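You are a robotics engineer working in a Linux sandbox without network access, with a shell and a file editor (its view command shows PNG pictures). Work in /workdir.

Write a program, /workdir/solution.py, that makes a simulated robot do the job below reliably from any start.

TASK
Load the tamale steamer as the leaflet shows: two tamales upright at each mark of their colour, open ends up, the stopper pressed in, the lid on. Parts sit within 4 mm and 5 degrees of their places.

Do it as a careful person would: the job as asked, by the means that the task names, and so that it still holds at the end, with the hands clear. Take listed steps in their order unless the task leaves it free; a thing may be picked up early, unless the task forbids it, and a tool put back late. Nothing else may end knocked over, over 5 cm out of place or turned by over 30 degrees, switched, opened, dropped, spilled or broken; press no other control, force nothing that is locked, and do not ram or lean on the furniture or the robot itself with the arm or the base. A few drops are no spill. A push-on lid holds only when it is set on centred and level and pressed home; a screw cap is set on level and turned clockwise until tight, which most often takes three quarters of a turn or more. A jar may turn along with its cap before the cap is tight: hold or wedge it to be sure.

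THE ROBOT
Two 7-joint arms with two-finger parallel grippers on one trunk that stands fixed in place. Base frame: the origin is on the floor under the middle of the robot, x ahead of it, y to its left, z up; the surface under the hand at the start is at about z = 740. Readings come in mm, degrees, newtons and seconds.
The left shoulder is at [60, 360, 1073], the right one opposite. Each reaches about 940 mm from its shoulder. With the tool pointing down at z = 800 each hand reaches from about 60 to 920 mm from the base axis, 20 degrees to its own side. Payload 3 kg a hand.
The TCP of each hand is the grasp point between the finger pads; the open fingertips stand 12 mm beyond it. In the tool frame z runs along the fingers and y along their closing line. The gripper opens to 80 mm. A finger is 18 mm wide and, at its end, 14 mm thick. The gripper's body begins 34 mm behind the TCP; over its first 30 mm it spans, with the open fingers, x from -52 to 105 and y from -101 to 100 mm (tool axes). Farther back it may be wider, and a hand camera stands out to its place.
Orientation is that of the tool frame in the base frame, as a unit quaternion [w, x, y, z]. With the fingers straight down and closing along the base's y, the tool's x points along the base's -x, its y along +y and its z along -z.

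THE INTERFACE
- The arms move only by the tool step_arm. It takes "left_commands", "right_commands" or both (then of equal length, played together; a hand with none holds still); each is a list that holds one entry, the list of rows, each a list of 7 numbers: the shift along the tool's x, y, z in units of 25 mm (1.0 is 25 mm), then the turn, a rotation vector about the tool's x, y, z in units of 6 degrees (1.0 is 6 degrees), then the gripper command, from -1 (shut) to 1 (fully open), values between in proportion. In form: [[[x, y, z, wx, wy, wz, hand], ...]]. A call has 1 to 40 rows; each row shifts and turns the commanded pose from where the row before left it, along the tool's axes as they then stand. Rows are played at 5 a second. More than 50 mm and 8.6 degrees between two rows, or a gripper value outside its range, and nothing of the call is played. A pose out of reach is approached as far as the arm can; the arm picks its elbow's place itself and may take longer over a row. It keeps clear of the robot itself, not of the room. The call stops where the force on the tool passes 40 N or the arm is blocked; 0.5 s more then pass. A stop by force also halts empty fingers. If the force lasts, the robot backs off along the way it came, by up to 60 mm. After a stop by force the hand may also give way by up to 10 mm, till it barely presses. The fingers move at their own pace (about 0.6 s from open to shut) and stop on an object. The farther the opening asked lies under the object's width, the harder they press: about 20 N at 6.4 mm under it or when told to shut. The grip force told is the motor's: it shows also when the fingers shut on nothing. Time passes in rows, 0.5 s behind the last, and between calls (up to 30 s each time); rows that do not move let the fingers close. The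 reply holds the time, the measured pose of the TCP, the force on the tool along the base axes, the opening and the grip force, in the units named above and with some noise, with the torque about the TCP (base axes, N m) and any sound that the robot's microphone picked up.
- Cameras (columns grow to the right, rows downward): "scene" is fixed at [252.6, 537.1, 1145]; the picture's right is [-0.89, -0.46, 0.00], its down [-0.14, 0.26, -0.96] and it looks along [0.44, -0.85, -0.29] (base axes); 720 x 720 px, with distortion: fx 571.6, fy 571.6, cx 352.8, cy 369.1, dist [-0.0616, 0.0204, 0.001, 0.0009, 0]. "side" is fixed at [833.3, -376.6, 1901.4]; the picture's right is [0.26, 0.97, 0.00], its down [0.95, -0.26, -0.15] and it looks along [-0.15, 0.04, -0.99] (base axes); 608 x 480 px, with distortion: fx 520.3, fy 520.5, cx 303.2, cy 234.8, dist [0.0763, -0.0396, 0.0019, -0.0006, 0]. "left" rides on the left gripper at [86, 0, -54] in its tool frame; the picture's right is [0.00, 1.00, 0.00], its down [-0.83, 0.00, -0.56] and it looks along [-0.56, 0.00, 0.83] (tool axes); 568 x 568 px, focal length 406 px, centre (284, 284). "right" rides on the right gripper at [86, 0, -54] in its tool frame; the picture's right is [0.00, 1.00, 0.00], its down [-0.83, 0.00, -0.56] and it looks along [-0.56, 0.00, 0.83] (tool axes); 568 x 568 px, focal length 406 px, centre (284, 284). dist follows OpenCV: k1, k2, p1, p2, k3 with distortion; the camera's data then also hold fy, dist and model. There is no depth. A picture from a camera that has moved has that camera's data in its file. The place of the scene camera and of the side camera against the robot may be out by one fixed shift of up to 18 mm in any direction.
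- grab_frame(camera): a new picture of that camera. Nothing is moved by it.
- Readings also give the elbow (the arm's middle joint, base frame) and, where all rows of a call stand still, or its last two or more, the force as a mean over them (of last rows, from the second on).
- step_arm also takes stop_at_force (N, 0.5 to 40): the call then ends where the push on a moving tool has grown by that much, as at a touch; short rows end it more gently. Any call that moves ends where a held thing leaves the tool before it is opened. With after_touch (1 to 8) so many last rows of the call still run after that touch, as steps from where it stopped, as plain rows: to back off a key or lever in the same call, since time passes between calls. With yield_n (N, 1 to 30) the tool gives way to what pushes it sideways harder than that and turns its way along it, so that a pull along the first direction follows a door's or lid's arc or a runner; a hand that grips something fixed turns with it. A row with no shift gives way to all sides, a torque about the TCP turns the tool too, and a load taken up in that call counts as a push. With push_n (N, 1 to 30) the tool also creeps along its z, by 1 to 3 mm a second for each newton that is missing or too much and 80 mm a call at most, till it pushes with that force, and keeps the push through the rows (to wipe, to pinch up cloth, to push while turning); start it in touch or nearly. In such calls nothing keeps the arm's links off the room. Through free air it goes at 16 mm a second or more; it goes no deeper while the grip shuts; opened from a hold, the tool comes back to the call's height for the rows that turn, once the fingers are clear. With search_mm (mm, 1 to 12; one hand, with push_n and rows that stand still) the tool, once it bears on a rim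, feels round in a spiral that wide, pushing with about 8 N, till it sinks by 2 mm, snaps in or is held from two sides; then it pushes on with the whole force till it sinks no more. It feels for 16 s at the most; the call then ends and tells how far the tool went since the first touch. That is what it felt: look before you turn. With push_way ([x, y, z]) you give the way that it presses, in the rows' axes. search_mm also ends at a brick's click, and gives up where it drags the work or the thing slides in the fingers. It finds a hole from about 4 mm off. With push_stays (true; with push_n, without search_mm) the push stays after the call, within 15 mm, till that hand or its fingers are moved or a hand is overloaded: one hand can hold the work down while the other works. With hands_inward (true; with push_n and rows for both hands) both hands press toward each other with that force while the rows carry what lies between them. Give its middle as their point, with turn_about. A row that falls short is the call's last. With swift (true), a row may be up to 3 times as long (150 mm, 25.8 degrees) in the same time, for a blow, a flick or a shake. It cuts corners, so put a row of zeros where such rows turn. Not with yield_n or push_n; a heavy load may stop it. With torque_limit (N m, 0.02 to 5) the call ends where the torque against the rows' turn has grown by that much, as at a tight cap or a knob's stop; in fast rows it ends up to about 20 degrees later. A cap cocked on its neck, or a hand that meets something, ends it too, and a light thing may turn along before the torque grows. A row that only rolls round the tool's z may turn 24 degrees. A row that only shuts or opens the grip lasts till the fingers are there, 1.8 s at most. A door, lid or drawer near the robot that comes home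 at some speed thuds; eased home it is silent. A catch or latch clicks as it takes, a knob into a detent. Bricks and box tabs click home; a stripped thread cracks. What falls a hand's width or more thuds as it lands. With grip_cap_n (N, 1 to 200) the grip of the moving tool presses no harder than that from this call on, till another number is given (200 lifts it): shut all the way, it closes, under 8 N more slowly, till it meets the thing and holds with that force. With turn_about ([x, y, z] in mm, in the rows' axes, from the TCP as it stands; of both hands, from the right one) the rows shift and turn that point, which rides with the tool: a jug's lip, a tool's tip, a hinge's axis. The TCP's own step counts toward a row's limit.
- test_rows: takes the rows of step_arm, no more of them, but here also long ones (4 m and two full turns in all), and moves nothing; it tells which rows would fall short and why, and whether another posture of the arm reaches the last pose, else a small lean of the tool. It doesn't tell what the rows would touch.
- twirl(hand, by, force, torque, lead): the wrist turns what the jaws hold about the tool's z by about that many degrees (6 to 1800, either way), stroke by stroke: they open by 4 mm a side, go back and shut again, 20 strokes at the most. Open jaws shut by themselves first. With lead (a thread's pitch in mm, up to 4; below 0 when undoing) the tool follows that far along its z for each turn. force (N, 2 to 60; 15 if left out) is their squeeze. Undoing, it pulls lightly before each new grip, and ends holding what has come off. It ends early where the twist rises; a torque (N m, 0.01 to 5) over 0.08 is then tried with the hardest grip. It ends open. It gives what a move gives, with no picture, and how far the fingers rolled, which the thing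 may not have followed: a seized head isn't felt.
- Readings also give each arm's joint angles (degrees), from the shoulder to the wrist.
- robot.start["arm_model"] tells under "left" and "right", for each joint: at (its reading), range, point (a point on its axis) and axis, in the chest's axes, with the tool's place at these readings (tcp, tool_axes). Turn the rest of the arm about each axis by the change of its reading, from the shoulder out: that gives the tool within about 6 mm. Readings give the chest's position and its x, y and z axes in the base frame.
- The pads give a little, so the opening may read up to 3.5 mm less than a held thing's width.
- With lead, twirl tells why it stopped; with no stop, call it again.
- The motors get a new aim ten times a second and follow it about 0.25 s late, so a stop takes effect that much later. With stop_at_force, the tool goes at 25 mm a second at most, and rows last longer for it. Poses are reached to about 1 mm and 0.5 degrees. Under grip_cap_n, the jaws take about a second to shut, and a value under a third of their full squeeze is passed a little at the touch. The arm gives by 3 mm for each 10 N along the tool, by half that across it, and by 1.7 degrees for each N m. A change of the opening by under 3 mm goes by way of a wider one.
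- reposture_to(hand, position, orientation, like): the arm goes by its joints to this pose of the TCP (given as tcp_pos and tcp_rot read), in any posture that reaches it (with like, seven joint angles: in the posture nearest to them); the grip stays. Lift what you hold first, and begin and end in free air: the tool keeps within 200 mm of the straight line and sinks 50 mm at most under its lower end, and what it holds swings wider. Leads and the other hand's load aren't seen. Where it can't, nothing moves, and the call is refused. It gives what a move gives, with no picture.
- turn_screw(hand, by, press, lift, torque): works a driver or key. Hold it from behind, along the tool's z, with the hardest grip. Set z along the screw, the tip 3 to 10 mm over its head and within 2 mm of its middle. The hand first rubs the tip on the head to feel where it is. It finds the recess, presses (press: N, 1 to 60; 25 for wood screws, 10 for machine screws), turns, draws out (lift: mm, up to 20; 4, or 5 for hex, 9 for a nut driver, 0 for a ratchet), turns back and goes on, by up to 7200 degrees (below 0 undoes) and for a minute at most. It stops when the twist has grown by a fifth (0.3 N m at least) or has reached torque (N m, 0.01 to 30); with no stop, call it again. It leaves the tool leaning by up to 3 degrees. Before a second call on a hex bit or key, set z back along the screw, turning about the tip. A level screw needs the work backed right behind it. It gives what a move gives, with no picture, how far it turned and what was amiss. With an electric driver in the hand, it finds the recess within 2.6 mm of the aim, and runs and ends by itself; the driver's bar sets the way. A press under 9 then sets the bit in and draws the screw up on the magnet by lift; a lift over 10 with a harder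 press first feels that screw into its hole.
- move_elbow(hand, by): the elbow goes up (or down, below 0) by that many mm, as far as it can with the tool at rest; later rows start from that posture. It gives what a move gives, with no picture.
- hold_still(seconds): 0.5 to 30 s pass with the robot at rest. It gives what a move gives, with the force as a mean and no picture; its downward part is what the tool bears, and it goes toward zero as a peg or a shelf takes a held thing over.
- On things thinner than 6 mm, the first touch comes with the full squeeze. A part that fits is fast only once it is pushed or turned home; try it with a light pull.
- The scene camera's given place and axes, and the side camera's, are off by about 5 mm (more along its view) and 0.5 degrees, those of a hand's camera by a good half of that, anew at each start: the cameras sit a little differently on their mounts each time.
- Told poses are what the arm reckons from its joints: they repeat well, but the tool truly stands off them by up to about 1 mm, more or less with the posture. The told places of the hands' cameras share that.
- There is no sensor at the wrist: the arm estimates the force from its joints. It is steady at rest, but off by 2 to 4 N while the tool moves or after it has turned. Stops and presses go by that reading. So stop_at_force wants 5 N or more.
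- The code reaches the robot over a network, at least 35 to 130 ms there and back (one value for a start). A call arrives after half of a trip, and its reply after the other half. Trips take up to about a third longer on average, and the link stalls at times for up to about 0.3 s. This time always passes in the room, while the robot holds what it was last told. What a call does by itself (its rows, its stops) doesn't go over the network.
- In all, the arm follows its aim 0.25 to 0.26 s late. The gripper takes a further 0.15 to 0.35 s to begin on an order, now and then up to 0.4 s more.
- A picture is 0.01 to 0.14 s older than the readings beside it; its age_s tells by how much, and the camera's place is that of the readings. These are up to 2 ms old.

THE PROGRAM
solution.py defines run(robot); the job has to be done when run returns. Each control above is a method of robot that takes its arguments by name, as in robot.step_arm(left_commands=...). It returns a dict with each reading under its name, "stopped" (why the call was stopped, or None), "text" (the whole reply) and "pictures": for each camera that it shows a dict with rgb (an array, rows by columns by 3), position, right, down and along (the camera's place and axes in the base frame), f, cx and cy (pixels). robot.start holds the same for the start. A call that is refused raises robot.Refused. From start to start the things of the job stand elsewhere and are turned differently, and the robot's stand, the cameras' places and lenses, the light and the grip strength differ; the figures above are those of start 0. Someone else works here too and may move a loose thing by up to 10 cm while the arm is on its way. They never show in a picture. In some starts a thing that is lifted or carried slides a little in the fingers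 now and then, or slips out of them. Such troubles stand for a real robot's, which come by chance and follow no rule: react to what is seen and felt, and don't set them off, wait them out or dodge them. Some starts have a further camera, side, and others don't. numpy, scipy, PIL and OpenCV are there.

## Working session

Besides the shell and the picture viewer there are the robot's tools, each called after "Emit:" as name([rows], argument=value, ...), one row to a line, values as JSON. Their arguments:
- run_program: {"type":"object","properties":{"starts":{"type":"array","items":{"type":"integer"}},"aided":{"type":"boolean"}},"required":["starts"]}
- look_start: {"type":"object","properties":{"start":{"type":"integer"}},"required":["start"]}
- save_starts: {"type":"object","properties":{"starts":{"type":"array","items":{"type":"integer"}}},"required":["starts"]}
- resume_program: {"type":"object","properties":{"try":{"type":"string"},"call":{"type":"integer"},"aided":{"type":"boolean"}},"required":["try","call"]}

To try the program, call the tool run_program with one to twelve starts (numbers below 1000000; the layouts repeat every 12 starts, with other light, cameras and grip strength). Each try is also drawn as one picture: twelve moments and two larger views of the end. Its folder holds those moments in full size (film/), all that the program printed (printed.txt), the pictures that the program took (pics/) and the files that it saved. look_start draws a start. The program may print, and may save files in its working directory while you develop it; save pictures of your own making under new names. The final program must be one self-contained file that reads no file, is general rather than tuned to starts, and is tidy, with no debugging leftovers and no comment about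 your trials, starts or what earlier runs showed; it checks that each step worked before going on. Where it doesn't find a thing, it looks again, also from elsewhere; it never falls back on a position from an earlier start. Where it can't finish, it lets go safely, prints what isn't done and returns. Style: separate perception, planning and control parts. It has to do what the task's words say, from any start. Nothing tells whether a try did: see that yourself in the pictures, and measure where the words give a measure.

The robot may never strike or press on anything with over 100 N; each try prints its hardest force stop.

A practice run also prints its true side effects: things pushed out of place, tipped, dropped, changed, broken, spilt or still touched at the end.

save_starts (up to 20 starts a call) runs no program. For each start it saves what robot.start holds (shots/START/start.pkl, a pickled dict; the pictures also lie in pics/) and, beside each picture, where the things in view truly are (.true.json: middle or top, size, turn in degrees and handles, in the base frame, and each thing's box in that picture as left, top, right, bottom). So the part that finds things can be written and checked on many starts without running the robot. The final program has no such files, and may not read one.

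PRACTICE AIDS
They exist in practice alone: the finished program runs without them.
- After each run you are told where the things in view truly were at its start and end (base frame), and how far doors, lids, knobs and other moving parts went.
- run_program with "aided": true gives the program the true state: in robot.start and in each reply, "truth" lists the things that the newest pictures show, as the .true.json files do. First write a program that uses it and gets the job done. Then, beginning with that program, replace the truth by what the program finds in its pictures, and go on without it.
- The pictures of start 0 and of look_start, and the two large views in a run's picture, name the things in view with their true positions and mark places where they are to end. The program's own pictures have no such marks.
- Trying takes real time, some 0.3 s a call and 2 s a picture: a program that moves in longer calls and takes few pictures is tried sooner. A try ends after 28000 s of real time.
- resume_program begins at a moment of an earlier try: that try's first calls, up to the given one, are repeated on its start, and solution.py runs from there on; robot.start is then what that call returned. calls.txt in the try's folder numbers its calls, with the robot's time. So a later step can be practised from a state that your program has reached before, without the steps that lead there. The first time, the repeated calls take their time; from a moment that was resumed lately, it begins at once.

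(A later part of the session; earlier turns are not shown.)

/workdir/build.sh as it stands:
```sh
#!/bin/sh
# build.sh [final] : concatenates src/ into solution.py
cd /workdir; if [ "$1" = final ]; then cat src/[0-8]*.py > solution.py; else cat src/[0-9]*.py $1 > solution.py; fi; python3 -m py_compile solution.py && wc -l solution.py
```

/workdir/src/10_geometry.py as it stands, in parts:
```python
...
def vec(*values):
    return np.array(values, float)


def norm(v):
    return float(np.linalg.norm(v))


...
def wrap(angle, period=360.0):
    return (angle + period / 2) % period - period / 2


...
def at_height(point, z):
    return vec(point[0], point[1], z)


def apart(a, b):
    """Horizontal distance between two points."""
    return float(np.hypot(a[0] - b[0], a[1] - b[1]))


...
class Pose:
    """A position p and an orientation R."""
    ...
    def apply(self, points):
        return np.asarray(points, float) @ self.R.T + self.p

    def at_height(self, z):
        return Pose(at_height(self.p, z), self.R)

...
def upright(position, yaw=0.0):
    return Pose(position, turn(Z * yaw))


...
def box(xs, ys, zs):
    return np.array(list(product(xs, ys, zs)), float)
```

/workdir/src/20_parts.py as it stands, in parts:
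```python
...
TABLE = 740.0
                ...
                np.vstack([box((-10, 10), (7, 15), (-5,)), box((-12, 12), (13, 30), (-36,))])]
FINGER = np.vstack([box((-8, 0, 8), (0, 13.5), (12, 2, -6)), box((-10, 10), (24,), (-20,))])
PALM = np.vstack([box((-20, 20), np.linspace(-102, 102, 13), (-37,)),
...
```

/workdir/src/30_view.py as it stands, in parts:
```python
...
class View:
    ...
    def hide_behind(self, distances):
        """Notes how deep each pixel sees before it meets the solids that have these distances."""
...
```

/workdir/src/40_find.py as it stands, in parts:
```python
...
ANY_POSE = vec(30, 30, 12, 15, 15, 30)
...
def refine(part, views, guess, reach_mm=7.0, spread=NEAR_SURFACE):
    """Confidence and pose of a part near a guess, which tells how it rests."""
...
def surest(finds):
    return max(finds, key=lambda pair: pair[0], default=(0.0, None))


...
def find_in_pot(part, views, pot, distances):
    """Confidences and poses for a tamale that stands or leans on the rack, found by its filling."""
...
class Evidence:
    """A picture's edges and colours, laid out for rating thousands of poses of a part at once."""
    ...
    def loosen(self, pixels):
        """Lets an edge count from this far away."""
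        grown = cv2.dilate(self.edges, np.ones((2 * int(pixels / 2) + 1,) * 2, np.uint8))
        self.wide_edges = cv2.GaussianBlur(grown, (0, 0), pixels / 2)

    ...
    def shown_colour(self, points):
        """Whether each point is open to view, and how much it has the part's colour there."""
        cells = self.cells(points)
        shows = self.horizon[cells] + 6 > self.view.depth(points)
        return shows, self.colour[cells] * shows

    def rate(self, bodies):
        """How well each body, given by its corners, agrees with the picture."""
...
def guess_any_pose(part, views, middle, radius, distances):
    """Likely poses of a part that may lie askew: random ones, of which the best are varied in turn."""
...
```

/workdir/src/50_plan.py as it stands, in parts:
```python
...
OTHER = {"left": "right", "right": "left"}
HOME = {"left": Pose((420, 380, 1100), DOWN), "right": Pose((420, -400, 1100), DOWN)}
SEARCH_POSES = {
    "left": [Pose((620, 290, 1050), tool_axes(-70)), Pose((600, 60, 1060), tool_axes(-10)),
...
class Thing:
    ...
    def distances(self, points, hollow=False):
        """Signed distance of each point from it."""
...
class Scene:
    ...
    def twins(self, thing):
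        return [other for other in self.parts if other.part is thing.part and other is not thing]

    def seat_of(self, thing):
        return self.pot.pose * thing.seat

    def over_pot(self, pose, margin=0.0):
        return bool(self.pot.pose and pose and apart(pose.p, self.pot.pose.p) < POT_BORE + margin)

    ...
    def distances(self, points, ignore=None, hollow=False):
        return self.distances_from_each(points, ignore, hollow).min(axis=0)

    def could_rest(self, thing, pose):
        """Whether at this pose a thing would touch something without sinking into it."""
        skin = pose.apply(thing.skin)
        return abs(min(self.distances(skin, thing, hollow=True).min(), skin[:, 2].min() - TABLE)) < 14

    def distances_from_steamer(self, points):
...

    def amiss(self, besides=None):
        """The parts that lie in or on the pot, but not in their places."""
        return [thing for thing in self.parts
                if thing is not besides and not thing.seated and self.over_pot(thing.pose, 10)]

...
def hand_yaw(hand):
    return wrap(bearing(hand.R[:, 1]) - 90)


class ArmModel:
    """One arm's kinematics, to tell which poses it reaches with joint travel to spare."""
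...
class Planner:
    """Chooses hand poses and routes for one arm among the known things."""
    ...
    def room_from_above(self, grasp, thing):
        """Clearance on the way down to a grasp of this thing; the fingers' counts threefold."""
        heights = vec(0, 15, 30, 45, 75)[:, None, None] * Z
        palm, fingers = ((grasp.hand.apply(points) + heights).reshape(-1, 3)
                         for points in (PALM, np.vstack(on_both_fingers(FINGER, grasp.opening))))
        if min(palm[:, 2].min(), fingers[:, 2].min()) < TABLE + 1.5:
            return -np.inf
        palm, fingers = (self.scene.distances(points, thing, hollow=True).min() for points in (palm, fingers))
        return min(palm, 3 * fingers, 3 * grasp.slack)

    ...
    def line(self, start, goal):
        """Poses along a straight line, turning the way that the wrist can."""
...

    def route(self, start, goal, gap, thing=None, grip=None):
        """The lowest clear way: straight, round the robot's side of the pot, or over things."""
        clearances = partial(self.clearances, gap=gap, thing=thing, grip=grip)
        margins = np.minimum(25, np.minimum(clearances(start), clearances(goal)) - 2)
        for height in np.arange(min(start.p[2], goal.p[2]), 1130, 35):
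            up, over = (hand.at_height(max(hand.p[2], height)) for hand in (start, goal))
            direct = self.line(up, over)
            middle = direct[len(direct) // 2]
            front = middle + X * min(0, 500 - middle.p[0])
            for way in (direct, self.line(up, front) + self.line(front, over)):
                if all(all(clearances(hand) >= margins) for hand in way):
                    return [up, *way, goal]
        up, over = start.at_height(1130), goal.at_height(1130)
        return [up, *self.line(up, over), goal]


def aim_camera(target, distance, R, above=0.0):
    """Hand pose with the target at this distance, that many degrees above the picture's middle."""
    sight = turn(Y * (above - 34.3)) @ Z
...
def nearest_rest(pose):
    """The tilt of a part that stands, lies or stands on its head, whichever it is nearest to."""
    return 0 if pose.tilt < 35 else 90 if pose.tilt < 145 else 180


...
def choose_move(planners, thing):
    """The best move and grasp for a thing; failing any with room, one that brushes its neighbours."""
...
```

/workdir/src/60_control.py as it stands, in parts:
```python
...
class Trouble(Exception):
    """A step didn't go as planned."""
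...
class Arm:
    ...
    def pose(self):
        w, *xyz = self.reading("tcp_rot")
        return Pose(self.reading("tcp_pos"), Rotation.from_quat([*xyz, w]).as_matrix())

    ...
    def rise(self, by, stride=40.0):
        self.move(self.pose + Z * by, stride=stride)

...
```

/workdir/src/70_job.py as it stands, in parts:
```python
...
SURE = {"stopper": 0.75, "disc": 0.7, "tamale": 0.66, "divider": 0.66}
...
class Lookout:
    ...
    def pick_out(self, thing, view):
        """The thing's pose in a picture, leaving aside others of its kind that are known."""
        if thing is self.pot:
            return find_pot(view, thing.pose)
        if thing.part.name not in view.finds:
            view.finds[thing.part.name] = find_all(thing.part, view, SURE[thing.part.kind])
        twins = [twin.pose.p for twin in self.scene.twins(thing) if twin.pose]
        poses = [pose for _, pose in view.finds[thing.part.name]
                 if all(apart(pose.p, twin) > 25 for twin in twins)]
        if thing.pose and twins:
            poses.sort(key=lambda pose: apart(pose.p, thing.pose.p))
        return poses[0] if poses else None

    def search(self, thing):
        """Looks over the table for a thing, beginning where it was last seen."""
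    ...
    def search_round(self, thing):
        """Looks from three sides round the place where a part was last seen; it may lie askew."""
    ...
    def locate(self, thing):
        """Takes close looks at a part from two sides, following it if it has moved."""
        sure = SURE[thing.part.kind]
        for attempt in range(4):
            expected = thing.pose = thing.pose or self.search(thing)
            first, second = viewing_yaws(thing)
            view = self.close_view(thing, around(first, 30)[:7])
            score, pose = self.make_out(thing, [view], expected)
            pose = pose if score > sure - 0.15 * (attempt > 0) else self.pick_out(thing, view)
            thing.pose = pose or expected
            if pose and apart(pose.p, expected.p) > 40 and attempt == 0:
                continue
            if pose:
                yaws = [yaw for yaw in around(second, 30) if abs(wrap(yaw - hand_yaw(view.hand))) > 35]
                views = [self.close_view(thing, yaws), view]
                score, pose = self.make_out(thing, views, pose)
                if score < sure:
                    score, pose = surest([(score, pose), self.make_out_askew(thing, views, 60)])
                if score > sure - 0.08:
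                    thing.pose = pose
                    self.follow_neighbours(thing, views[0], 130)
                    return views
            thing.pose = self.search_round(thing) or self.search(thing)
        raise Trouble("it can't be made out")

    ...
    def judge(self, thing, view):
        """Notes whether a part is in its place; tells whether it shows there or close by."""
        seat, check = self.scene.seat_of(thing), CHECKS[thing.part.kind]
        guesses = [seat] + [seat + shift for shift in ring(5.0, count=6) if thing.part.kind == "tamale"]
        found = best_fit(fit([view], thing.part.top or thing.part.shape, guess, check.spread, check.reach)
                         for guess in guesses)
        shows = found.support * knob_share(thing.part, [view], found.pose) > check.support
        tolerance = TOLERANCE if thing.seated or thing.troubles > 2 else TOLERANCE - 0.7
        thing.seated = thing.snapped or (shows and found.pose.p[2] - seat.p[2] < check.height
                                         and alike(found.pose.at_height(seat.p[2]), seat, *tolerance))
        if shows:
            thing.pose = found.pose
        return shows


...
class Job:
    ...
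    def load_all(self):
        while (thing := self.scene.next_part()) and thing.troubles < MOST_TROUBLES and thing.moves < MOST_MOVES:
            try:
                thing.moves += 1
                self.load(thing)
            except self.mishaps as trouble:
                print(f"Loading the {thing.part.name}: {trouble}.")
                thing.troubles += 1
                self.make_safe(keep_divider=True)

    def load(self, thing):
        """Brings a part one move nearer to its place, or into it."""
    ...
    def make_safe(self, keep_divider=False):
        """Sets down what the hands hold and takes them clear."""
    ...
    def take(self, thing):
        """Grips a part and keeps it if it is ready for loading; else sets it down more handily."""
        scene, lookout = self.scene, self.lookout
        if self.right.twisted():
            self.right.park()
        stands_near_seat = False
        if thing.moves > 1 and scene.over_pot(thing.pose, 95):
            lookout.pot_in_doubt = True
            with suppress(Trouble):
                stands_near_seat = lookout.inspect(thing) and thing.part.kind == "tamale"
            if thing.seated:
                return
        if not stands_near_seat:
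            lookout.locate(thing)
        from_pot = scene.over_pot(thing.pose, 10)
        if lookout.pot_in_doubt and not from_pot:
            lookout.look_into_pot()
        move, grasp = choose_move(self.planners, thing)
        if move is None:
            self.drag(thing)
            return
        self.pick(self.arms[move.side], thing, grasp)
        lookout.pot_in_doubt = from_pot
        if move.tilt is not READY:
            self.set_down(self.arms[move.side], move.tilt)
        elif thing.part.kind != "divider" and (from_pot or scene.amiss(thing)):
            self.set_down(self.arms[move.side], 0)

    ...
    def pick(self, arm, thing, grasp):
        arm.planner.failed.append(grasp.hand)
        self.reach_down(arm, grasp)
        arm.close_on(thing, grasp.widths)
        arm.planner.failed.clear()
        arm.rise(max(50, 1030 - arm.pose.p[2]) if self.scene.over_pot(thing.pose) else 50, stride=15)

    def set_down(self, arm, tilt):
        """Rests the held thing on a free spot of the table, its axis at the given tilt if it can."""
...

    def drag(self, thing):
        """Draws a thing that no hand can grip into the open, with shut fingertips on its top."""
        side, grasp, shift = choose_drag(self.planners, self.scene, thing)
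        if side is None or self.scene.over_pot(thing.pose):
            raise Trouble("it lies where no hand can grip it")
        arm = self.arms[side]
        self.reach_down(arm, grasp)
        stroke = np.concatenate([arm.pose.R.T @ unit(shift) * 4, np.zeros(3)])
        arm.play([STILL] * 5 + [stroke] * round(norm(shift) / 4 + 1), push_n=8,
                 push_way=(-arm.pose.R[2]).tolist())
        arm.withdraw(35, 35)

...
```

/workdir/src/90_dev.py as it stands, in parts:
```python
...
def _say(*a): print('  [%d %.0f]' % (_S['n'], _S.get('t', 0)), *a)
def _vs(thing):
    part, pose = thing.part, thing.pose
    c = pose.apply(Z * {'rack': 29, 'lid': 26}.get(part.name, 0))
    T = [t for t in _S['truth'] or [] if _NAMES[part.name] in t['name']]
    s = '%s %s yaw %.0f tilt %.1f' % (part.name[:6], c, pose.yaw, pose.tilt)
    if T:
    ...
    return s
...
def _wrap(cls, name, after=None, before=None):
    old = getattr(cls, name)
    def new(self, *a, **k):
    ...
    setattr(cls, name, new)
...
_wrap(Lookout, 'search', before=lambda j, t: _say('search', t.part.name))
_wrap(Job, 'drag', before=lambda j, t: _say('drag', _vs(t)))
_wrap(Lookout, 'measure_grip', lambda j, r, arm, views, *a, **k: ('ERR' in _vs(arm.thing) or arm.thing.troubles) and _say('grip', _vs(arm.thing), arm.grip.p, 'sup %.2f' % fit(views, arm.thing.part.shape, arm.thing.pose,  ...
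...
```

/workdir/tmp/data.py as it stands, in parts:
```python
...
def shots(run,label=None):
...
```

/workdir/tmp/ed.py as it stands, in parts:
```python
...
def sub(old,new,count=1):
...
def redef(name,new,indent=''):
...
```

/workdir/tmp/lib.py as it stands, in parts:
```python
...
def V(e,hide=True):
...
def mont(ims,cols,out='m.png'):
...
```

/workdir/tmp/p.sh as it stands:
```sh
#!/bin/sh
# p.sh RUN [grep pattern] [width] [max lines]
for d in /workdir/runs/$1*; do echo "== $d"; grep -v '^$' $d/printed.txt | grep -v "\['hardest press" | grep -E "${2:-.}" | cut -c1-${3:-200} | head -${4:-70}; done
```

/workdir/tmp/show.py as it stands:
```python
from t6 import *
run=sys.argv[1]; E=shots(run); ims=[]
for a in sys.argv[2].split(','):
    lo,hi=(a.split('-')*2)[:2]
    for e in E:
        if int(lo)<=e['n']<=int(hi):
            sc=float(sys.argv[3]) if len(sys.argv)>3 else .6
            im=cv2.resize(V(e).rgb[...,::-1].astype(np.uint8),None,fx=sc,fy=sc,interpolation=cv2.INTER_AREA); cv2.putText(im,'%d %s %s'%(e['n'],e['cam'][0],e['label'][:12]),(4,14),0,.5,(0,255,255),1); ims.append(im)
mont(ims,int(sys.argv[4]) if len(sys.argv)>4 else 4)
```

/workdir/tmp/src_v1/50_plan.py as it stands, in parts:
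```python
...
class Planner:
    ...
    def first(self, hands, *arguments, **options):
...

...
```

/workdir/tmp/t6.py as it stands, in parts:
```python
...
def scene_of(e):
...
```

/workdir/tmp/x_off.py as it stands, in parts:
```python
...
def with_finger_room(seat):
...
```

```bash
cd /workdir/tmp && cat > e1.py <<'EOF'
from ed import *
sub("FINGER = np.vstack([box((-8, 0, 8), (0, 13.5), (12, 2, -6)), box((-10, 10), (24,), (-20,))])",
'''FINGER = np.vstack([box((-8, 0, 8), (0, 4.5, 9, 13.5), (12, -5)), box((-9, 9), (13.5, 18), (-12,)),
                    box((-10, 10), (18, 22.5), (-19,))])''')
sub('''        if min(palm[:, 2].min(), fingers[:, 2].min()) < TABLE + 1.5:
            return -np.inf
''','''        lowest = min(palm[:, 2].min(), fingers[:, 2].min())
        if lowest < TABLE + 1.5 or self.scene.pot.distances(fingers, hollow=True).min() < 0:
            return -np.inf
''')
redef('route','''
    def route(self, start, goal, gap, thing=None, grip=None):
        """The lowest clear way, straight or round the robot's side of the pot; else the clearest."""
        clearances = partial(self.clearances, gap=gap, thing=thing, grip=grip)
        margins = np.clip(np.minimum(clearances(start), clearances(goal)) - 2, 14, 25)
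        routes = []
        for height in (*np.arange(min(start.p[2], goal.p[2]), CEILING, 35), CEILING):
            up, over = (hand.at_height(max(hand.p[2], height)) for hand in (start, goal))
            direct = self.line(up, over)
            middle = direct[len(direct) // 2]
            front = middle + X * min(0, 500 - middle.p[0])
            for way in (direct, self.line(up, front) + self.line(front, over)):
                spare = min((clearances(hand) - margins).min() for hand in (up, *way))
                if spare >= 0:
                    return [up, *way, goal]
                routes.append((spare, [up, *way, goal]))
        return surest(routes)[1]
''','    ')
sub('''SEARCH_POSES = {''','''# The highest that a route goes, and the y beyond which the table is someone else's.
CEILING, LEFT_BOUND = 1130, 340
SEARCH_POSES = {''')
sub('''    def could_rest(self, thing, pose):
        """Whether at this pose a thing would touch something without sinking into it."""
        skin = pose.apply(thing.skin)
        return abs(min(self.distances(skin, thing, hollow=True).min(), skin[:, 2].min() - TABLE)) < 14
''','''    def could_be(self, thing, pose):
        """Whether a pose is on this part of the table; a divider on edge needs a support too."""
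        if thing.part.kind == "divider" and pose.tilt < 55 and self.holder.pose:
            return apart(pose.p, self.holder.pose.p) < 150 or self.over_pot(pose, 80)
        return pose.p[1] < LEFT_BOUND

    def could_rest(self, thing, pose):
        """Whether at this pose a thing would touch something without sinking into it."""
        skin = pose.apply(thing.skin)
        gap = min(self.distances(skin, thing, hollow=True).min(), skin[:, 2].min() - TABLE)
        return abs(gap) < 14 and self.could_be(thing, pose)
''')
sub('''                 if all(apart(pose.p, twin) > 25 for twin in twins)]''','''                 if self.scene.could_be(thing, pose) and all(apart(pose.p, twin) > 25 for twin in twins)]''')
sub("thing.seated or thing.troubles > 2","thing.seated or thing.troubles > 4")
sub("self.make_safe(keep_divider=True)","self.make_safe(keep_divider=thing.troubles % 3 > 0)")
sub('''        arm.rise(max(50, 1030 - arm.pose.p[2]) if self.scene.over_pot(thing.pose) else 50, stride=15)
''','''        hemmed_in = self.scene.over_pot(thing.pose) or thing.part.kind == "divider"
        arm.rise(max(50, 1020 - arm.pose.p[2]) if hemmed_in else 50, stride=15)
''')
sub('''        sure = SURE[thing.part.kind]
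        for attempt in range(4):''','''        sure, last_known = SURE[thing.part.kind], thing.pose
        for attempt in range(4):''')
sub('''            thing.pose = self.search_round(thing) or self.search(thing)
''','''            thing.pose, last_known = last_known or thing.pose, None
            thing.pose = self.search_round(thing) or self.search(thing)
''')
EOF
python e1.py; cat > t16.py <<'EOF'
from t6 import *
st=pickle.load(open('../shots/0/start.pkl','rb'))
e=[e for e in shots('034_start66') if e['n']==762][0]; sc=scene_of(e)
P={k:Planner(ArmModel(st,k),sc,HOME[OTHER[k]].p) for k in OTHER}
for t in sc.tamales:
    if t.seated: t.pose=sc.pot.pose*with_finger_room(t.seat)
t=sc.parts[7]; t.seated=False; sg=np.sign(t.seat.p@t.seat.R[:,1]); t0=time.time()
for dy in (-10,-6,-3,0,4,8):
    row=[]
    for dx in (-10,-4,0,4,10):
        t.pose=sc.seat_of(t)*Pose((dx,dy*sg,0)); mv,g=choose_move(P,t)
        row.append('%4.0f/%4.1f'%(wrap(hand_yaw(g.hand)-t.pose.yaw,180),P['right'].room_from_above(g,t)) if g else '   --    ')
    print(dy,*row)
print(time.time()-t0)
EOF
python t16.py
```

```text
-10   30/ 8.1   40/ 2.0    --        --        --    
-6   30/ 9.0   30/-1.3    --        --        --    
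-3  -70/ 9.6   30/ 3.0  -30/-5.3    --        --    
0   30/ 6.6   -0/-1.8  -30/-1.8   -0/-1.8   -0/-7.8
4   20/ 9.2   -0/ 6.0   -0/ 6.0   -0/ 4.2  -20/ 3.0
8   -0/ 6.0   -0/ 6.0   -0/ 6.2  -20/ 7.9  -20/ 4.0
10.229364156723022
```

```bash
cd /workdir/tmp && cat > e1.py <<'EOF'
from ed import *
sub('''        if move is None:
            self.drag(thing)
            return
''','''        if move is None:
            (self.take_out_neighbour if scene.over_pot(thing.pose) else self.drag)(thing)
            return
''')
sub('''        if side is None or self.scene.over_pot(thing.pose):
''','''        if side is None:
''')
sub('''    def drag(self, thing):
''','''    def take_out_neighbour(self, thing):
        """Makes room for the fingers beside a thing in the pot."""
        for other in self.scene.tamales_beside(thing):
            if grasp := choose_move(self.planners, other)[1]:
                other.seated = False
                self.pick(self.right, other, grasp)
                self.set_down(self.right, 0)
                return
        raise Trouble("it lies in the pot where no hand can grip it")

    def drag(self, thing):
''')
sub('''    def amiss(self, besides=None):
''','''    def tamales_beside(self, thing):
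        """The tamales that stand in their places close to a thing, the nearest first."""
        gaps = {other: thing.distances(other.pose.p) for other in self.tamales if other.seated}
        return sorted((other for other in gaps if gaps[other] < 45), key=gaps.get)

    def amiss(self, besides=None):
''')
sub("_wrap(Job, 'drag',","_wrap(Job, 'take_out_neighbour', before=lambda j, t: _say('neighbour', _vs(t)))\n_wrap(Job, 'drag',")
EOF
python e1.py; cat >> t16.py <<'EOF'
for dy in (-12,-10,-6,-3):
    row=[]
    for dx in (-2,0,2,4,10):
        t.pose=sc.seat_of(t)*Pose((dx,dy*sg,0)); o=sc.tamales_beside(t)[0]; mv,g=choose_move(P,o)
        row.append('%4.0f/%4.1f'%(wrap(hand_yaw(g.hand)-o.pose.yaw,180),P['right'].room_from_above(g,o)) if g else '   --    ')
    print(dy,*row)
EOF
python t16.py | tail -4; cat > x_pot.py <<'EOF'
LIMIT = 3600
def DROP(arm, t):
    _rng = _S.setdefault('rng', np.random.default_rng(5 + int(_S['job'].scene.lid.pose.p[0]) if _S['job'].scene.lid.pose else 5))
    if t.part.kind != 'tamale' or t.troubles or nearest_rest(t.pose) or _S['job'].scene.over_pot(t.pose) or _rng.uniform() > .8: return None
    seat = _S['job'].scene.seat_of(t).p; d = _rng.uniform(2, 50) if _rng.uniform() < .7 else _rng.uniform(50, 120)
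    return lambda p, s: apart(p, seat) < d and p[2] > 900
EOF
cd .. && ./build.sh tmp/x_pot.py
```

```text
-12    --        --        --        --        --    
-10    --        --        --        --        --    
-6   30/-5.8    --        --        --        --    
-3   30/-1.4   30/-5.3   30/-8.3    --        --    
2151 solution.py
```

Emit:
run_program(starts=[60,68,69,71], aided=true)

```text
start 60: the program ran to its end; ended at 2710 s after 1113 calls; force stops 0; side effects: ts tamale0 was dropped, not set down; ts tamale1 was dropped, not set down; ts tamale2 was dropped, not set down; picture: runs/035_start60/film.png
truly, at the start (base frame, mm): steaming rack middle [652.0, -23.0, 769.0], turned -86.0 degrees; wide divider middle [744.0, 98.0, 788.0], turned 2.0 degrees; narrow divider middle [742.0, 146.0, 788.0], turned 2.0 degrees; banana leaf tamale middle [611.0, -501.0, 760.0], turned -107.0 degrees; banana leaf tamale middle [711.0, -613.0, 760.0], turned -111.0 degrees; corn husk tamale middle [589.0, -568.0, 760.0], turned -108.0 degrees; corn husk tamale middle [543.0, -700.0, 760.0], turned -110.0 degrees; banana leaf tamale middle [566.0, -632.0, 760.0], turned -107.0 degrees; banana leaf tamale middle [666.0, -743.0, 760.0], turned -111.0 degrees; corn husk tamale middle [734.0, -545.0, 760.0], turned -108.0 degrees; corn husk tamale middle [688.0, -677.0, 760.0], turned -110.0 degrees; steamer lid middle [897.0, -59.0, 766.0], turned -92.0 degrees; filler stopper middle [481.0, -144.0, 754.0], turned 4.0 degrees
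truly, at the end (base frame, mm): steaming rack middle [765.0, -289.0, 773.0], turned -76.0 degrees; wide divider middle [767.0, -288.0, 816.0], turned -90.0 degrees; narrow divider middle [766.0, -288.0, 816.0], turned 180.0 degrees; banana leaf tamale middle [708.0, -265.0, 828.0], turned -45.0 degrees; banana leaf tamale middle [824.0, -314.0, 828.0], turned 136.0 degrees; corn husk tamale middle [791.0, -232.0, 828.0], turned 43.0 degrees; corn husk tamale middle [543.0, -700.0, 760.0], turned -110.0 degrees; banana leaf tamale middle [742.0, -231.0, 828.0], turned 135.0 degrees; banana leaf tamale middle [790.0, -348.0, 828.0], turned -46.0 degrees; corn husk tamale middle [771.0, -229.0, 932.0], turned 49.0 degrees; corn husk tamale middle [688.0, -677.0, 760.0], turned -110.0 degrees; steamer lid middle [897.0, -59.0, 766.0], turned -92.0 degrees; filler stopper middle [640.0, -289.0, 792.0], turned -76.0 degrees; crank nut middle [545.0, 330.0, 748.0], turned -90.0 degrees; mill crank middle [547.0, 443.0, 777.0], turned -87.0 degrees; bearing bush middle [610.0, 445.0, 751.0], turned -90.0 degrees

start 68: the program ran to its end; ended at 549 s after 260 calls; force stops 0; side effects: none; picture: runs/035_start68/film.png
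truly, at the start (base frame, mm): steaming rack middle [655.0, -5.0, 769.0], turned -90.0 degrees; wide divider middle [678.0, 140.0, 788.0], turned 14.0 degrees; narrow divider middle [666.0, 186.0, 788.0], turned 14.0 degrees; banana leaf tamale middle [568.0, -472.0, 760.0], turned -76.0 degrees; banana leaf tamale middle [710.0, -517.0, 760.0], turned -80.0 degrees; corn husk tamale middle [582.0, -541.0, 760.0], turned -77.0 degrees; corn husk tamale middle [610.0, -678.0, 760.0], turned -79.0 degrees; banana leaf tamale middle [596.0, -607.0, 760.0], turned -76.0 degrees; banana leaf tamale middle [738.0, -652.0, 760.0], turned -80.0 degrees; corn husk tamale middle [696.0, -447.0, 760.0], turned -77.0 degrees; corn husk tamale middle [724.0, -584.0, 760.0], turned -79.0 degrees; steamer lid middle [870.0, -16.0, 766.0], turned -89.0 degrees; filler stopper middle [516.0, -189.0, 754.0], turned 64.0 degrees; juice funnel middle [150.0, -795.0, 771.0], turned -180.0 degrees; cone strainer middle [160.0, -645.0, 765.0], turned -180.0 degrees; steamer pot middle [747.0, -240.0, 820.0], turned -90.0 degrees
truly, at the end (base frame, mm): steaming rack middle [766.0, -239.0, 773.0], turned 30.0 degrees; wide divider middle [766.0, -241.0, 816.0], turned -90.0 degrees; narrow divider middle [766.0, -241.0, 816.0], turned -180.0 degrees; banana leaf tamale middle [718.0, -195.0, 830.0], turned 40.0 degrees; banana leaf tamale middle [710.0, -517.0, 760.0], turned -80.0 degrees; corn husk tamale middle [582.0, -541.0, 760.0], turned -77.0 degrees; corn husk tamale middle [610.0, -678.0, 760.0], turned -79.0 degrees; banana leaf tamale middle [596.0, -607.0, 760.0], turned -76.0 degrees; banana leaf tamale middle [738.0, -652.0, 760.0], turned -80.0 degrees; corn husk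 tamale middle [696.0, -447.0, 760.0], turned -77.0 degrees; corn husk tamale middle [724.0, -584.0, 760.0], turned -79.0 degrees; steamer lid middle [870.0, -16.0, 766.0], turned -89.0 degrees; filler stopper middle [639.0, -240.0, 792.0], turned -16.0 degrees; crank nut middle [545.0, 380.0, 748.0], turned -90.0 degrees; corn hopper middle [650.0, 370.0, 767.0], turned -90.0 degrees; feed worm middle [685.0, 490.0, 765.0], turned -90.0 degrees

start 69: the program ran to its end; ended at 2204 s after 1010 calls; force stops 0; side effects: ts tamale6 was dropped, not set down; ts tamale4 was dropped, not set down; ts tamale5 was dropped, not set down; ts tamale3 was dropped, not set down; ts tamale2 was dropped, not set down; picture: runs/035_start69/film.png
truly, at the start (base frame, mm): steaming rack middle [396.0, -89.0, 769.0], turned -1.0 degrees; wide divider middle [818.0, 134.0, 788.0], turned 9.0 degrees; narrow divider middle [811.0, 181.0, 788.0], turned 9.0 degrees; banana leaf tamale middle [613.0, -451.0, 760.0], turned -102.0 degrees; banana leaf tamale middle [721.0, -552.0, 760.0], turned -106.0 degrees; corn husk tamale middle [596.0, -518.0, 760.0], turned -103.0 degrees; corn husk tamale middle [562.0, -654.0, 760.0], turned -105.0 degrees; banana leaf tamale middle [580.0, -584.0, 760.0], turned -102.0 degrees; banana leaf tamale middle [688.0, -686.0, 760.0], turned -106.0 degrees; corn husk tamale middle [739.0, -483.0, 760.0], turned -103.0 degrees; corn husk tamale middle [705.0, -618.0, 760.0], turned -105.0 degrees; steamer lid middle [875.0, -20.0, 766.0], turned -90.0 degrees; filler stopper middle [589.0, -360.0, 754.0], turned 59.0 degrees; cone strainer middle [160.0, -645.0, 765.0], turned -180.0 degrees; tamale tray middle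 [650.0, -568.0, 746.0], turned -104.0 degrees
truly, at the end (base frame, mm): steaming rack middle [766.0, -240.0, 773.0], turned 9.0 degrees; wide divider middle [767.0, -239.0, 816.0], turned -90.0 degrees; narrow divider middle [767.0, -240.0, 816.0], turned -180.0 degrees; banana leaf tamale middle [500.0, -61.0, 792.0], turned 106.0 degrees; banana leaf tamale middle [827.0, -263.0, 828.0], turned -39.0 degrees; corn husk tamale middle [792.0, -181.0, 828.0], turned -136.0 degrees; corn husk tamale middle [707.0, -263.0, 830.0], turned 104.0 degrees; banana leaf tamale middle [742.0, -183.0, 828.0], turned 135.0 degrees; banana leaf tamale middle [791.0, -298.0, 828.0], turned -45.0 degrees; corn husk tamale middle [824.0, -215.0, 828.0], turned 45.0 degrees; corn husk tamale middle [440.0, -140.0, 792.0], turned 60.0 degrees; steamer lid middle [875.0, -20.0, 766.0], turned -90.0 degrees; filler stopper middle [641.0, -240.0, 792.0], turned 115.0 degrees; crank nut middle [545.0, 380.0, 748.0], turned -90.0 degrees; mill crank middle [547.0, 493.0, 777.0], turned -87.0 degrees; corn hopper middle [650.0, 370.0, 767.0], turned -90.0 degrees

start 71: the program ran to its end; ended at 1776 s after 842 calls; force stops 0; side effects: ts tamale3 was dropped, not set down; ts tamale7 was dropped, not set down; ts tamale2 was dropped, not set down; picture: runs/035_start71/film.png
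truly, at the start (base frame, mm): steaming rack middle [655.0, -5.0, 769.0], turned -90.0 degrees; wide divider middle [742.0, 133.0, 788.0], turned 8.0 degrees; narrow divider middle [735.0, 180.0, 788.0], turned 8.0 degrees; banana leaf tamale middle [622.0, -456.0, 760.0], turned -94.0 degrees; banana leaf tamale middle [744.0, -541.0, 760.0], turned -98.0 degrees; corn husk tamale middle [615.0, -525.0, 760.0], turned -95.0 degrees; corn husk tamale middle [601.0, -664.0, 760.0], turned -97.0 degrees; banana leaf tamale middle [609.0, -593.0, 760.0], turned -94.0 degrees; banana leaf tamale middle [731.0, -678.0, 760.0], turned -98.0 degrees; corn husk tamale middle [752.0, -469.0, 760.0], turned -95.0 degrees; corn husk tamale middle [738.0, -609.0, 760.0], turned -97.0 degrees; steamer lid middle [875.0, -20.0, 766.0], turned -90.0 degrees; filler stopper middle [457.0, -172.0, 754.0], turned 35.0 degrees; divider holder middle [738.0, 157.0, 751.0], turned 8.0 degrees; steamer pot middle [747.0, -240.0, 820.0], turned -90.0 degrees
truly, at the end (base frame, mm): steaming rack middle [767.0, -242.0, 773.0], turned -79.0 degrees; wide divider middle [765.0, -241.0, 816.0], turned -90.0 degrees; narrow divider middle [766.0, -241.0, 816.0], turned -180.0 degrees; banana leaf tamale middle [707.0, -217.0, 828.0], turned -44.0 degrees; banana leaf tamale middle [740.0, -183.0, 828.0], turned 136.0 degrees; corn husk tamale middle [790.0, -183.0, 828.0], turned -132.0 degrees; corn husk tamale middle [708.0, -265.0, 828.0], turned -133.0 degrees; banana leaf tamale middle [824.0, -265.0, 828.0], turned 136.0 degrees; banana leaf tamale middle [790.0, -300.0, 828.0], turned 136.0 degrees; corn husk tamale middle [824.0, -216.0, 828.0], turned 45.0 degrees; corn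 husk tamale middle [742.0, -298.0, 828.0], turned -134.0 degrees; steamer lid middle [766.0, -240.0, 918.0], turned -95.0 degrees; filler stopper middle [640.0, -241.0, 792.0], turned -45.0 degrees; corn hopper middle [650.0, 370.0, 767.0], turned -90.0 degrees
```

```bash
cd /workdir/tmp && ./p.sh 035_start68 . 135 400 | grep -A16 'STEP banana' | grep -v '!!'; echo; ./p.sh 035_start60 . 135 400 | grep -v '!!' | tac | awk '{print} /FAKE/{exit}' | tac | head -16; echo;  ./p.sh 035_start69 . 135 400 | grep -v '!!' | tac | awk '{print} /FAKE/{exit}' | tac | head -24; for s in 60 68 69 71; do grep -c FAKE ../runs/035_start$s/printed.txt; done
```

```text
  [153 291] STEP banana leaf tamale 7 
  [194 375] FAKE DROP [706.2, -215.1, 1024.1]
Loading the banana leaf tamale: it slipped out of the right hand.
  [198 385] judge banana False [-3.4  8.1  0. ] [0.  0.  4.9] sup 0.44 pot [ 764.9 -239.6  741.2] 0.0  0.1 ERR [-55.1  12.3 117.2] (40.
  [206 405] askew 200 0.64 (array([ 716.9, -192.6,  829.4]), 21)
  [210 427] locate banana [ 719.1 -192.7  833. ] yaw 42 tilt 21.6 ERR [1.1 2.3 3. ] (40.0 22) score 0.84
  [210 427] neighbour banana [ 719.1 -192.7  833. ] yaw 42 tilt 21.6 ERR [1.1 2.3 3. ] (40.0 22)
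Loading the banana leaf tamale: it lies in the pot where no hand can grip it.
  [213 434] judge banana False [-5.2  4.7  0. ] [0.  0.  0.3] sup 0.35 pot [ 765.1 -239.4  741.2] -0.0  21.6 ERR [1.1 2.3 3. ] (40.0 22
  [217 444] locate banana [ 716.7 -195.7  832.8] yaw 37 tilt 23.3 err [-1.3 -0.7  2.8] (40.0 22) score 0.83
  [217 444] neighbour banana [ 716.7 -195.7  832.8] yaw 37 tilt 23.3 err [-1.3 -0.7  2.8] (40.0 22)
Loading the banana leaf tamale: it lies in the pot where no hand can grip it.
  [220 453] judge banana False [1.  7.2 0. ] [ 0.   0.  -5.7] sup 0.37 pot [ 765.  -239.6  740.9] 0.1  23.3 err [-1.3 -0.7  2.8] (40.0 
  [224 462] locate banana [ 717.6 -194.7  832.6] yaw 38 tilt 22.3 err [-0.4  0.3  2.6] (40.0 22) score 0.81
  [224 462] neighbour banana [ 717.6 -194.7  832.6] yaw 38 tilt 22.3 err [-0.4  0.3  2.6] (40.0 22)
Loading the banana leaf tamale: it lies in the pot where no hand can grip it.
  [227 469] judge banana False [0.9 7.  0. ] [ 0.   0.  -5.4] sup 0.36 pot [ 765.1 -239.3  741.1] 0.0  22.3 err [-0.4  0.3  2.6] (40.0 

  [710 1503] FAKE DROP [823.7, -264.0, 1026.8]
Loading the corn husk tamale: it slipped out of the right hand.
  [714 1512] judge corn h False [-0.   1.3  0. ] [ 0.   0.  -2.2] sup 0.60 pot [ 766.  -288.5  741. ] -0.2  0.0 err [-0.2  1.2  1. ] (4
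  [714 1512] judge corn h False [-2.5 -3.   0. ] [0.  0.  4.1] sup 0.23 pot [ 766.  -288.5  741. ] -0.2  0.4 ERR [ 4.6 -4.8 25.1] (49.0
  [722 1534] askew 200 0.48 (array([ 702.1, -232.3,  824.2]), 12)
  [722 1534] search corn husk tamale
Loading the corn husk tamale: the corn husk tamale is nowhere to be seen.
  [746 1599] judge corn h False [-5.4 -2.3  0. ] [0. 0. 1.] sup 0.25 pot [ 766.2 -288.6  741.2] -0.2  0.4 ERR [ 4.6 -4.8 25.1] (49.0 0)
  [754 1622] askew 200 0.49 (array([ 701.2, -229.2,  825.7]), 14)
  [754 1622] search corn husk tamale
Loading the corn husk tamale: the corn husk tamale is nowhere to be seen.
  [776 1685] STEP corn husk tamale 10 1
  [778 1690] judge corn h False [-0.   1.3  0. ] [ 0.   0.  -1.8] sup 0.64 pot [ 766.2 -288.6  741.2] -0.2  0.0 err [-0.2  1.2  1. ] (4
  [786 1726] askew 200 0.68 (array([ 792.1, -233.6,  833.6]), 0)
  [794 1772] askew 200 0.45 (array([ 790.6, -253.5,  826.6]), 31)
  [794 1772] search corn husk tamale

  [893 1838] FAKE DROP [707.7, -263.1, 1025.0]
Loading the corn husk tamale: it slipped out of the right hand.
  [897 1846] judge corn h False [1. 4. 0.] [ 0.   0.  -3.5] sup 0.83 pot [ 766.  -238.6  740.5] 0.2  0.0 err [-0.1  1.   0.5] (41.0 0)
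  [897 1846] judge corn h False [ 3.1 -7.   0. ] [ 0.  0. -6.] sup 0.64 pot [ 766.  -238.6  740.5] 0.2  0.1 ERR [-38.1  37.9 119.9] (10
  [905 1870] askew 200 0.91 (array([ 707.2, -262. ,  831. ]), 25)
  [909 1891] askew 60 0.86 (array([ 707.3, -262. ,  830.4]), 25)
  [909 1891] locate corn h [ 707.3 -262.   830.4] yaw -75 tilt 25.3 err [0.3 1.  0.4] (104.0 26) score 0.68
  [909 1891] neighbour corn h [ 707.3 -262.   830.4] yaw -75 tilt 25.3 err [0.3 1.  0.4] (104.0 26)
  [924 1930] judge corn h False [-0.1 -6.6  0. ] [0.  0.  6.6] sup 0.58 pot [ 766.2 -238.6  740.7] 0.2  25.3 err [0.3 1.  0.4] (104.0 2
  [928 1944] askew 60 0.55 (array([ 691.1, -250.4,  828.3]), 12)
  [928 1944] locate corn h [ 711.7 -261.6  825. ] yaw -90 tilt 24.3 ERR [ 4.7  1.4 -5. ] (104.0 26) score 0.63
  [928 1944] neighbour corn h [ 711.7 -261.6  825. ] yaw -90 tilt 24.3 ERR [ 4.7  1.4 -5. ] (104.0 26)
Loading the corn husk tamale: it lies in the pot where no hand can grip it.
  [929 1956] STEP corn husk tamale 8 1
  [931 1961] judge corn h False [1.  4.1 0. ] [ 0.   0.  -3.3] sup 0.90 pot [ 766.1 -238.7  740.6] 0.2  0.0 err [-0.   0.8  0.6] (41.0 
  [943 1984] STEP corn husk tamale 11 2
  [945 1987] judge corn h False [-0.  -6.8  0. ] [0.  0.  5.7] sup 0.54 pot [ 766.2 -238.8  740.7] 0.2  24.3 ERR [ 4.7  1.4 -5. ] (104.
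  [949 2000] askew 60 0.79 (array([ 707.7, -262.2,  830.4]), 26)
  [949 2000] locate corn h [ 707.7 -262.2  830.4] yaw -75 tilt 25.7 err [0.7 0.8 0.4] (104.0 26) score 0.72
  [949 2000] neighbour corn h [ 707.7 -262.2  830.4] yaw -75 tilt 25.7 err [0.7 0.8 0.4] (104.0 26)
Loading the corn husk tamale: it lies in the pot where no hand can grip it.
  [952 2017] judge corn h False [ 2.8 -8.   0. ] [0.  0.  2.9] sup 0.58 pot [ 766.4 -238.9  740.8] 0.2  25.7 err [0.7 0.8 0.4] (104.0 2
  [956 2030] askew 60 0.79 (array([ 710.5, -261.3,  832.3]), 25)
  [956 2030] locate corn h [ 710.5 -261.3  832.3] yaw 73 tilt 25.3 ERR [3.5 1.7 2.3] (104.0 26) score 0.63
6
1
7
5
```

```bash
cd /workdir/tmp && python show.py 035_start60 714-722 .6 5; cp m.png m1.png; python show.py 035_start69 897-905 .6 5; python -c "
import cv2,numpy as np
cv2.imwrite('m.png',np.vstack([cv2.imread('m1.png'),cv2.imread('m.png')]))"
```

```text
(no output)
```

View /workdir/tmp/m.png

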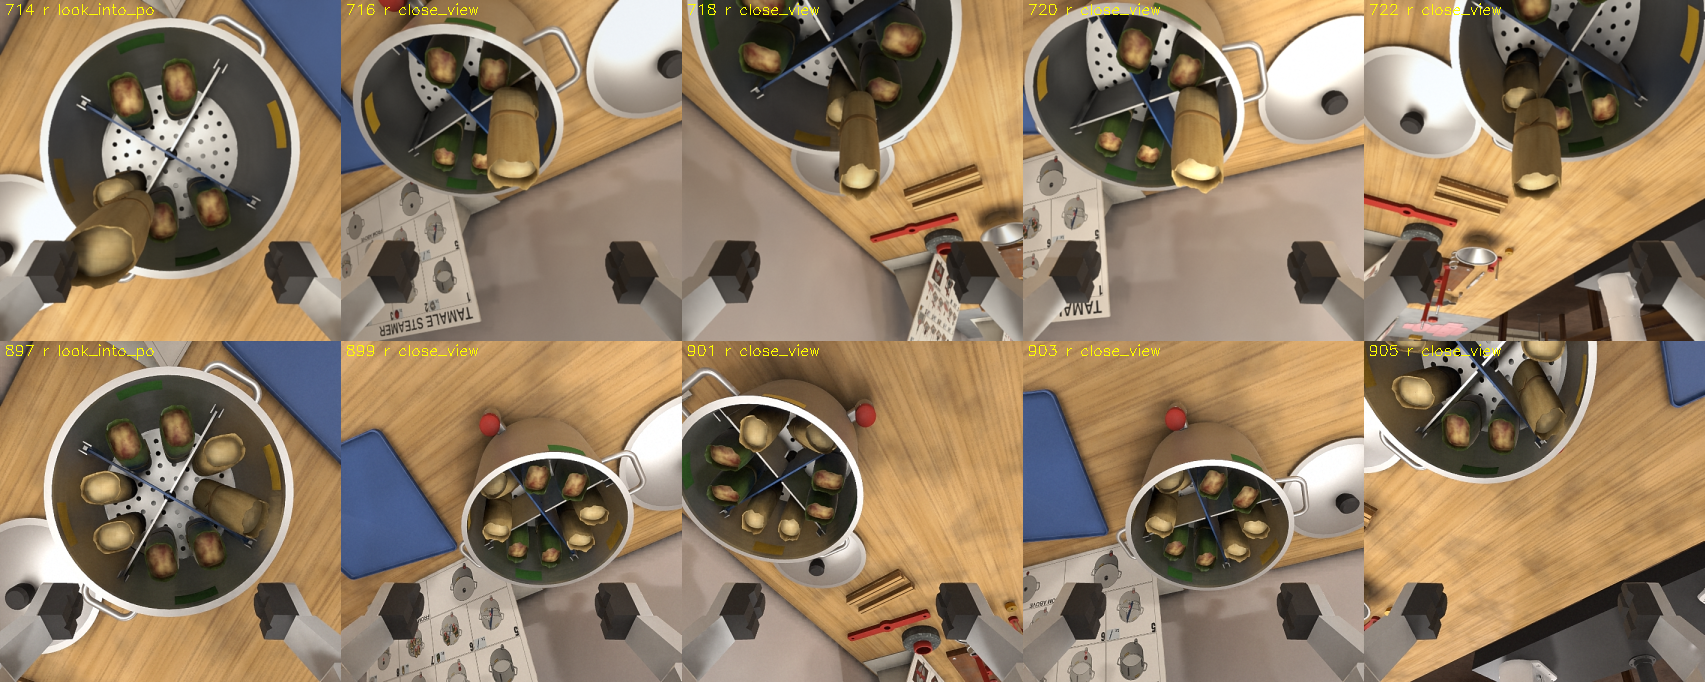

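```bash
cd /workdir/tmp && cat > t17.py <<'EOF'
from t6 import *
E={e['n']:e for e in shots('035_start60')}
W=[V(E[n]) for n in (718,720,722)]; sc=scene_of(E[722]); me=max(sc.tamales,key=lambda t:t.pose.p[2]); part=me.part; print(me.pose.p)
for v in W: v.hide_behind(sc.distances_from_steamer)
T=upright(vec(771,-229,932),49)
print(refine(part,W,T,spread=ANY_POSE)[0],sc.could_rest(me,T),refine(part,[V(E[716])],T)[0])
P=[Evidence(part,v) for v in W]; c=part.shape[-1].corners[::3]
G=guess_any_pose(part,W,me.pose.p,200,partial(sc.distances,ignore=me,hollow=True))
for s in (12,2):
    for p in P: p.loosen(s)
    for g in [T]+G[:3]: print(s,g.p,round(g.tilt),[p.rate(g.apply(c)[None])[0].round(2) for p in P],[p.shown_colour(g.p[None])[1][0].round(2) for p in P])
mont([cv2.resize(cv2.cvtColor((p.colour*200).astype(np.uint8),cv2.COLOR_GRAY2BGR),None,fx=.5,fy=.5) for p in P],3)
EOF
python t17.py
```

```text
[ 775.59 -233.76  957.08]
0.853448275862069 True 0.8274111675126904
12 [ 771. -229.  932.] 0 [np.float32(0.33), np.float32(0.37), np.float32(0.33)] [np.float32(0.51), np.float32(0.29), np.float32(0.24)]
12 [ 712.28 -224.33  893.02] 95 [np.float32(0.55), np.float32(0.35), np.float32(0.37)] [np.float32(1.2), np.float32(1.2), np.float32(0.0)]
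12 [ 701.4  -235.78  875.11] 77 [np.float32(0.33), np.float32(0.45), np.float32(0.45)] [np.float32(1.2), np.float32(0.0), np.float32(1.2)]
12 [ 712.36 -225.51  893.47] 91 [np.float32(0.48), np.float32(0.36), np.float32(0.38)] [np.float32(1.2), np.float32(1.2), np.float32(0.0)]
2 [ 771. -229.  932.] 0 [np.float32(0.3), np.float32(0.37), np.float32(0.34)] [np.float32(0.51), np.float32(0.29), np.float32(0.24)]
2 [ 712.28 -224.33  893.02] 95 [np.float32(0.49), np.float32(0.26), np.float32(0.33)] [np.float32(1.2), np.float32(1.2), np.float32(0.0)]
2 [ 701.4  -235.78  875.11] 77 [np.float32(0.27), np.float32(0.37), np.float32(0.43)] [np.float32(1.2), np.float32(0.0), np.float32(1.2)]
2 [ 712.36 -225.51  893.47] 91 [np.float32(0.42), np.float32(0.29), np.float32(0.34)] [np.float32(1.2), np.float32(1.2), np.float32(0.0)]
```

```bash
cd /workdir/tmp && cat > t17.py <<'EOF'
from t6 import *
import re,lib
from multiprocessing import Pool
cases=[]
for f in sorted(glob.glob('../runs/03[45]_*/printed.txt')):
    run=f.split('/')[2]; fresh=0
    for l in open(f):
        if 'slipped' in l: fresh=2*('tamale' in l)
        m=re.match(r'\s+\[(\d+) \d+\] askew 200',l)
        if m and fresh: cases.append((run,int(m[1]))); fresh-=1
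def one(c):
    run,n=c; E=[e for e in shots(run) if e['n']<=n][-3:]
    W=[V(e) for e in E]; sc=scene_of(E[-1]); me=max((t for t in sc.tamales if t.pose and not t.seated),key=lambda t:t.pose.p[2]); part=me.part
    for v in W: v.hide_behind(sc.distances_from_steamer); v.colours['flat']=v.colours[part.colour]
    T=[t for e in E for t in e['truth'] if t['name']==part.name and all(norm(t['centre']-o.pose.p)>12 for o in sc.twins(me) if o.pose)]
    if not T: return
    T=T[0]; d=partial(sc.distances,ignore=me,hollow=True); out=[]
    for F in ([refine(part,W,g,spread=ANY_POSE) for g in guess_any_pose(part,W,me.pose.p,200,d)],list(find_in_pot(part,W,sc.pot.pose,d)),
              [refine(part,W,g,spread=ANY_POSE) for g in guess_any_pose(part._replace(colour='flat'),W,sc.pot.pose.p,80,d)]):
        s,p=surest(f for f in F if sc.could_rest(me,f[1])); out.append('%.2f %s'%(s,'ok ' if p and norm(p.p-T['centre'])<7 and abs(p.tilt-T['tilt'])<8 else 'BAD'))
    print(run,n,part.colour,T['centre'],T['tilt'],*out,flush=True)
with Pool(2) as p: p.map(one,cases,1)
EOF
time python t17.py
```

```text
034_start61 427 warm [808.0, -219.0, 829.0] 145 0.71 ok  0.59 BAD 0.71 ok 
034_start65 367 green [767.0, -244.0, 877.0] 115 0.91 ok  0.00 BAD 0.91 ok 
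034_start65 614 warm [760.0, -183.0, 932.0] 0 0.90 ok  0.52 BAD 0.88 ok 
034_start65 582 warm [760.0, -183.0, 932.0] 0 0.50 BAD 0.53 BAD 0.88 ok 
034_start66 369 green [802.0, -273.0, 828.0] 148 0.71 ok  0.25 BAD 0.71 ok 
034_start66 381 green [802.0, -273.0, 828.0] 148 0.73 ok  0.26 BAD 0.73 ok 
035_start60 490 green [809.0, -330.0, 886.0] 46 0.87 ok  0.44 BAD 0.86 ok 
035_start60 399 green [808.0, -317.0, 830.0] 20 0.60 ok  0.53 ok  0.59 ok 
035_start60 754 warm [771.0, -229.0, 932.0] 0 0.21 BAD 0.49 BAD 0.85 ok 
035_start60 722 warm [771.0, -229.0, 932.0] 0 0.18 BAD 0.48 BAD 0.86 ok 
035_start68 206 green [718.0, -195.0, 830.0] 22 0.64 ok  0.57 BAD 0.76 ok 
035_start69 201 green [715.0, -204.0, 828.0] 0 0.37 BAD 0.68 BAD 0.32 ok 
035_start69 449 green [802.0, -305.0, 828.0] 0 0.28 BAD 0.56 BAD 0.29 BAD
035_start69 624 warm [831.0, -202.0, 828.0] 0 0.00 BAD 0.62 BAD 0.45 ok 
035_start69 809 warm [739.0, -290.0, 828.0] 0 0.36 BAD 0.67 BAD 0.69 ok 
035_start69 905 warm [707.0, -263.0, 830.0] 26 0.91 ok  0.68 BAD 0.91 ok 
035_start69 968 warm [707.0, -263.0, 830.0] 26 0.28 BAD 0.56 BAD 0.31 BAD
035_start71 178 green [736.0, -204.0, 828.0] 0 0.44 ok  0.65 BAD 0.48 BAD
035_start71 196 green [736.0, -204.0, 828.0] 0 0.70 ok  0.59 BAD 0.69 ok 
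035_start71 349 green [787.0, -273.0, 828.0] 0 0.26 BAD 0.75 ok  0.26 BAD
035_start71 506 warm [803.0, -189.0, 828.0] 0 0.79 ok  0.57 BAD 0.80 ok 
real	3m44.609s
user	7m8.808s
sys	0m2.598s
```

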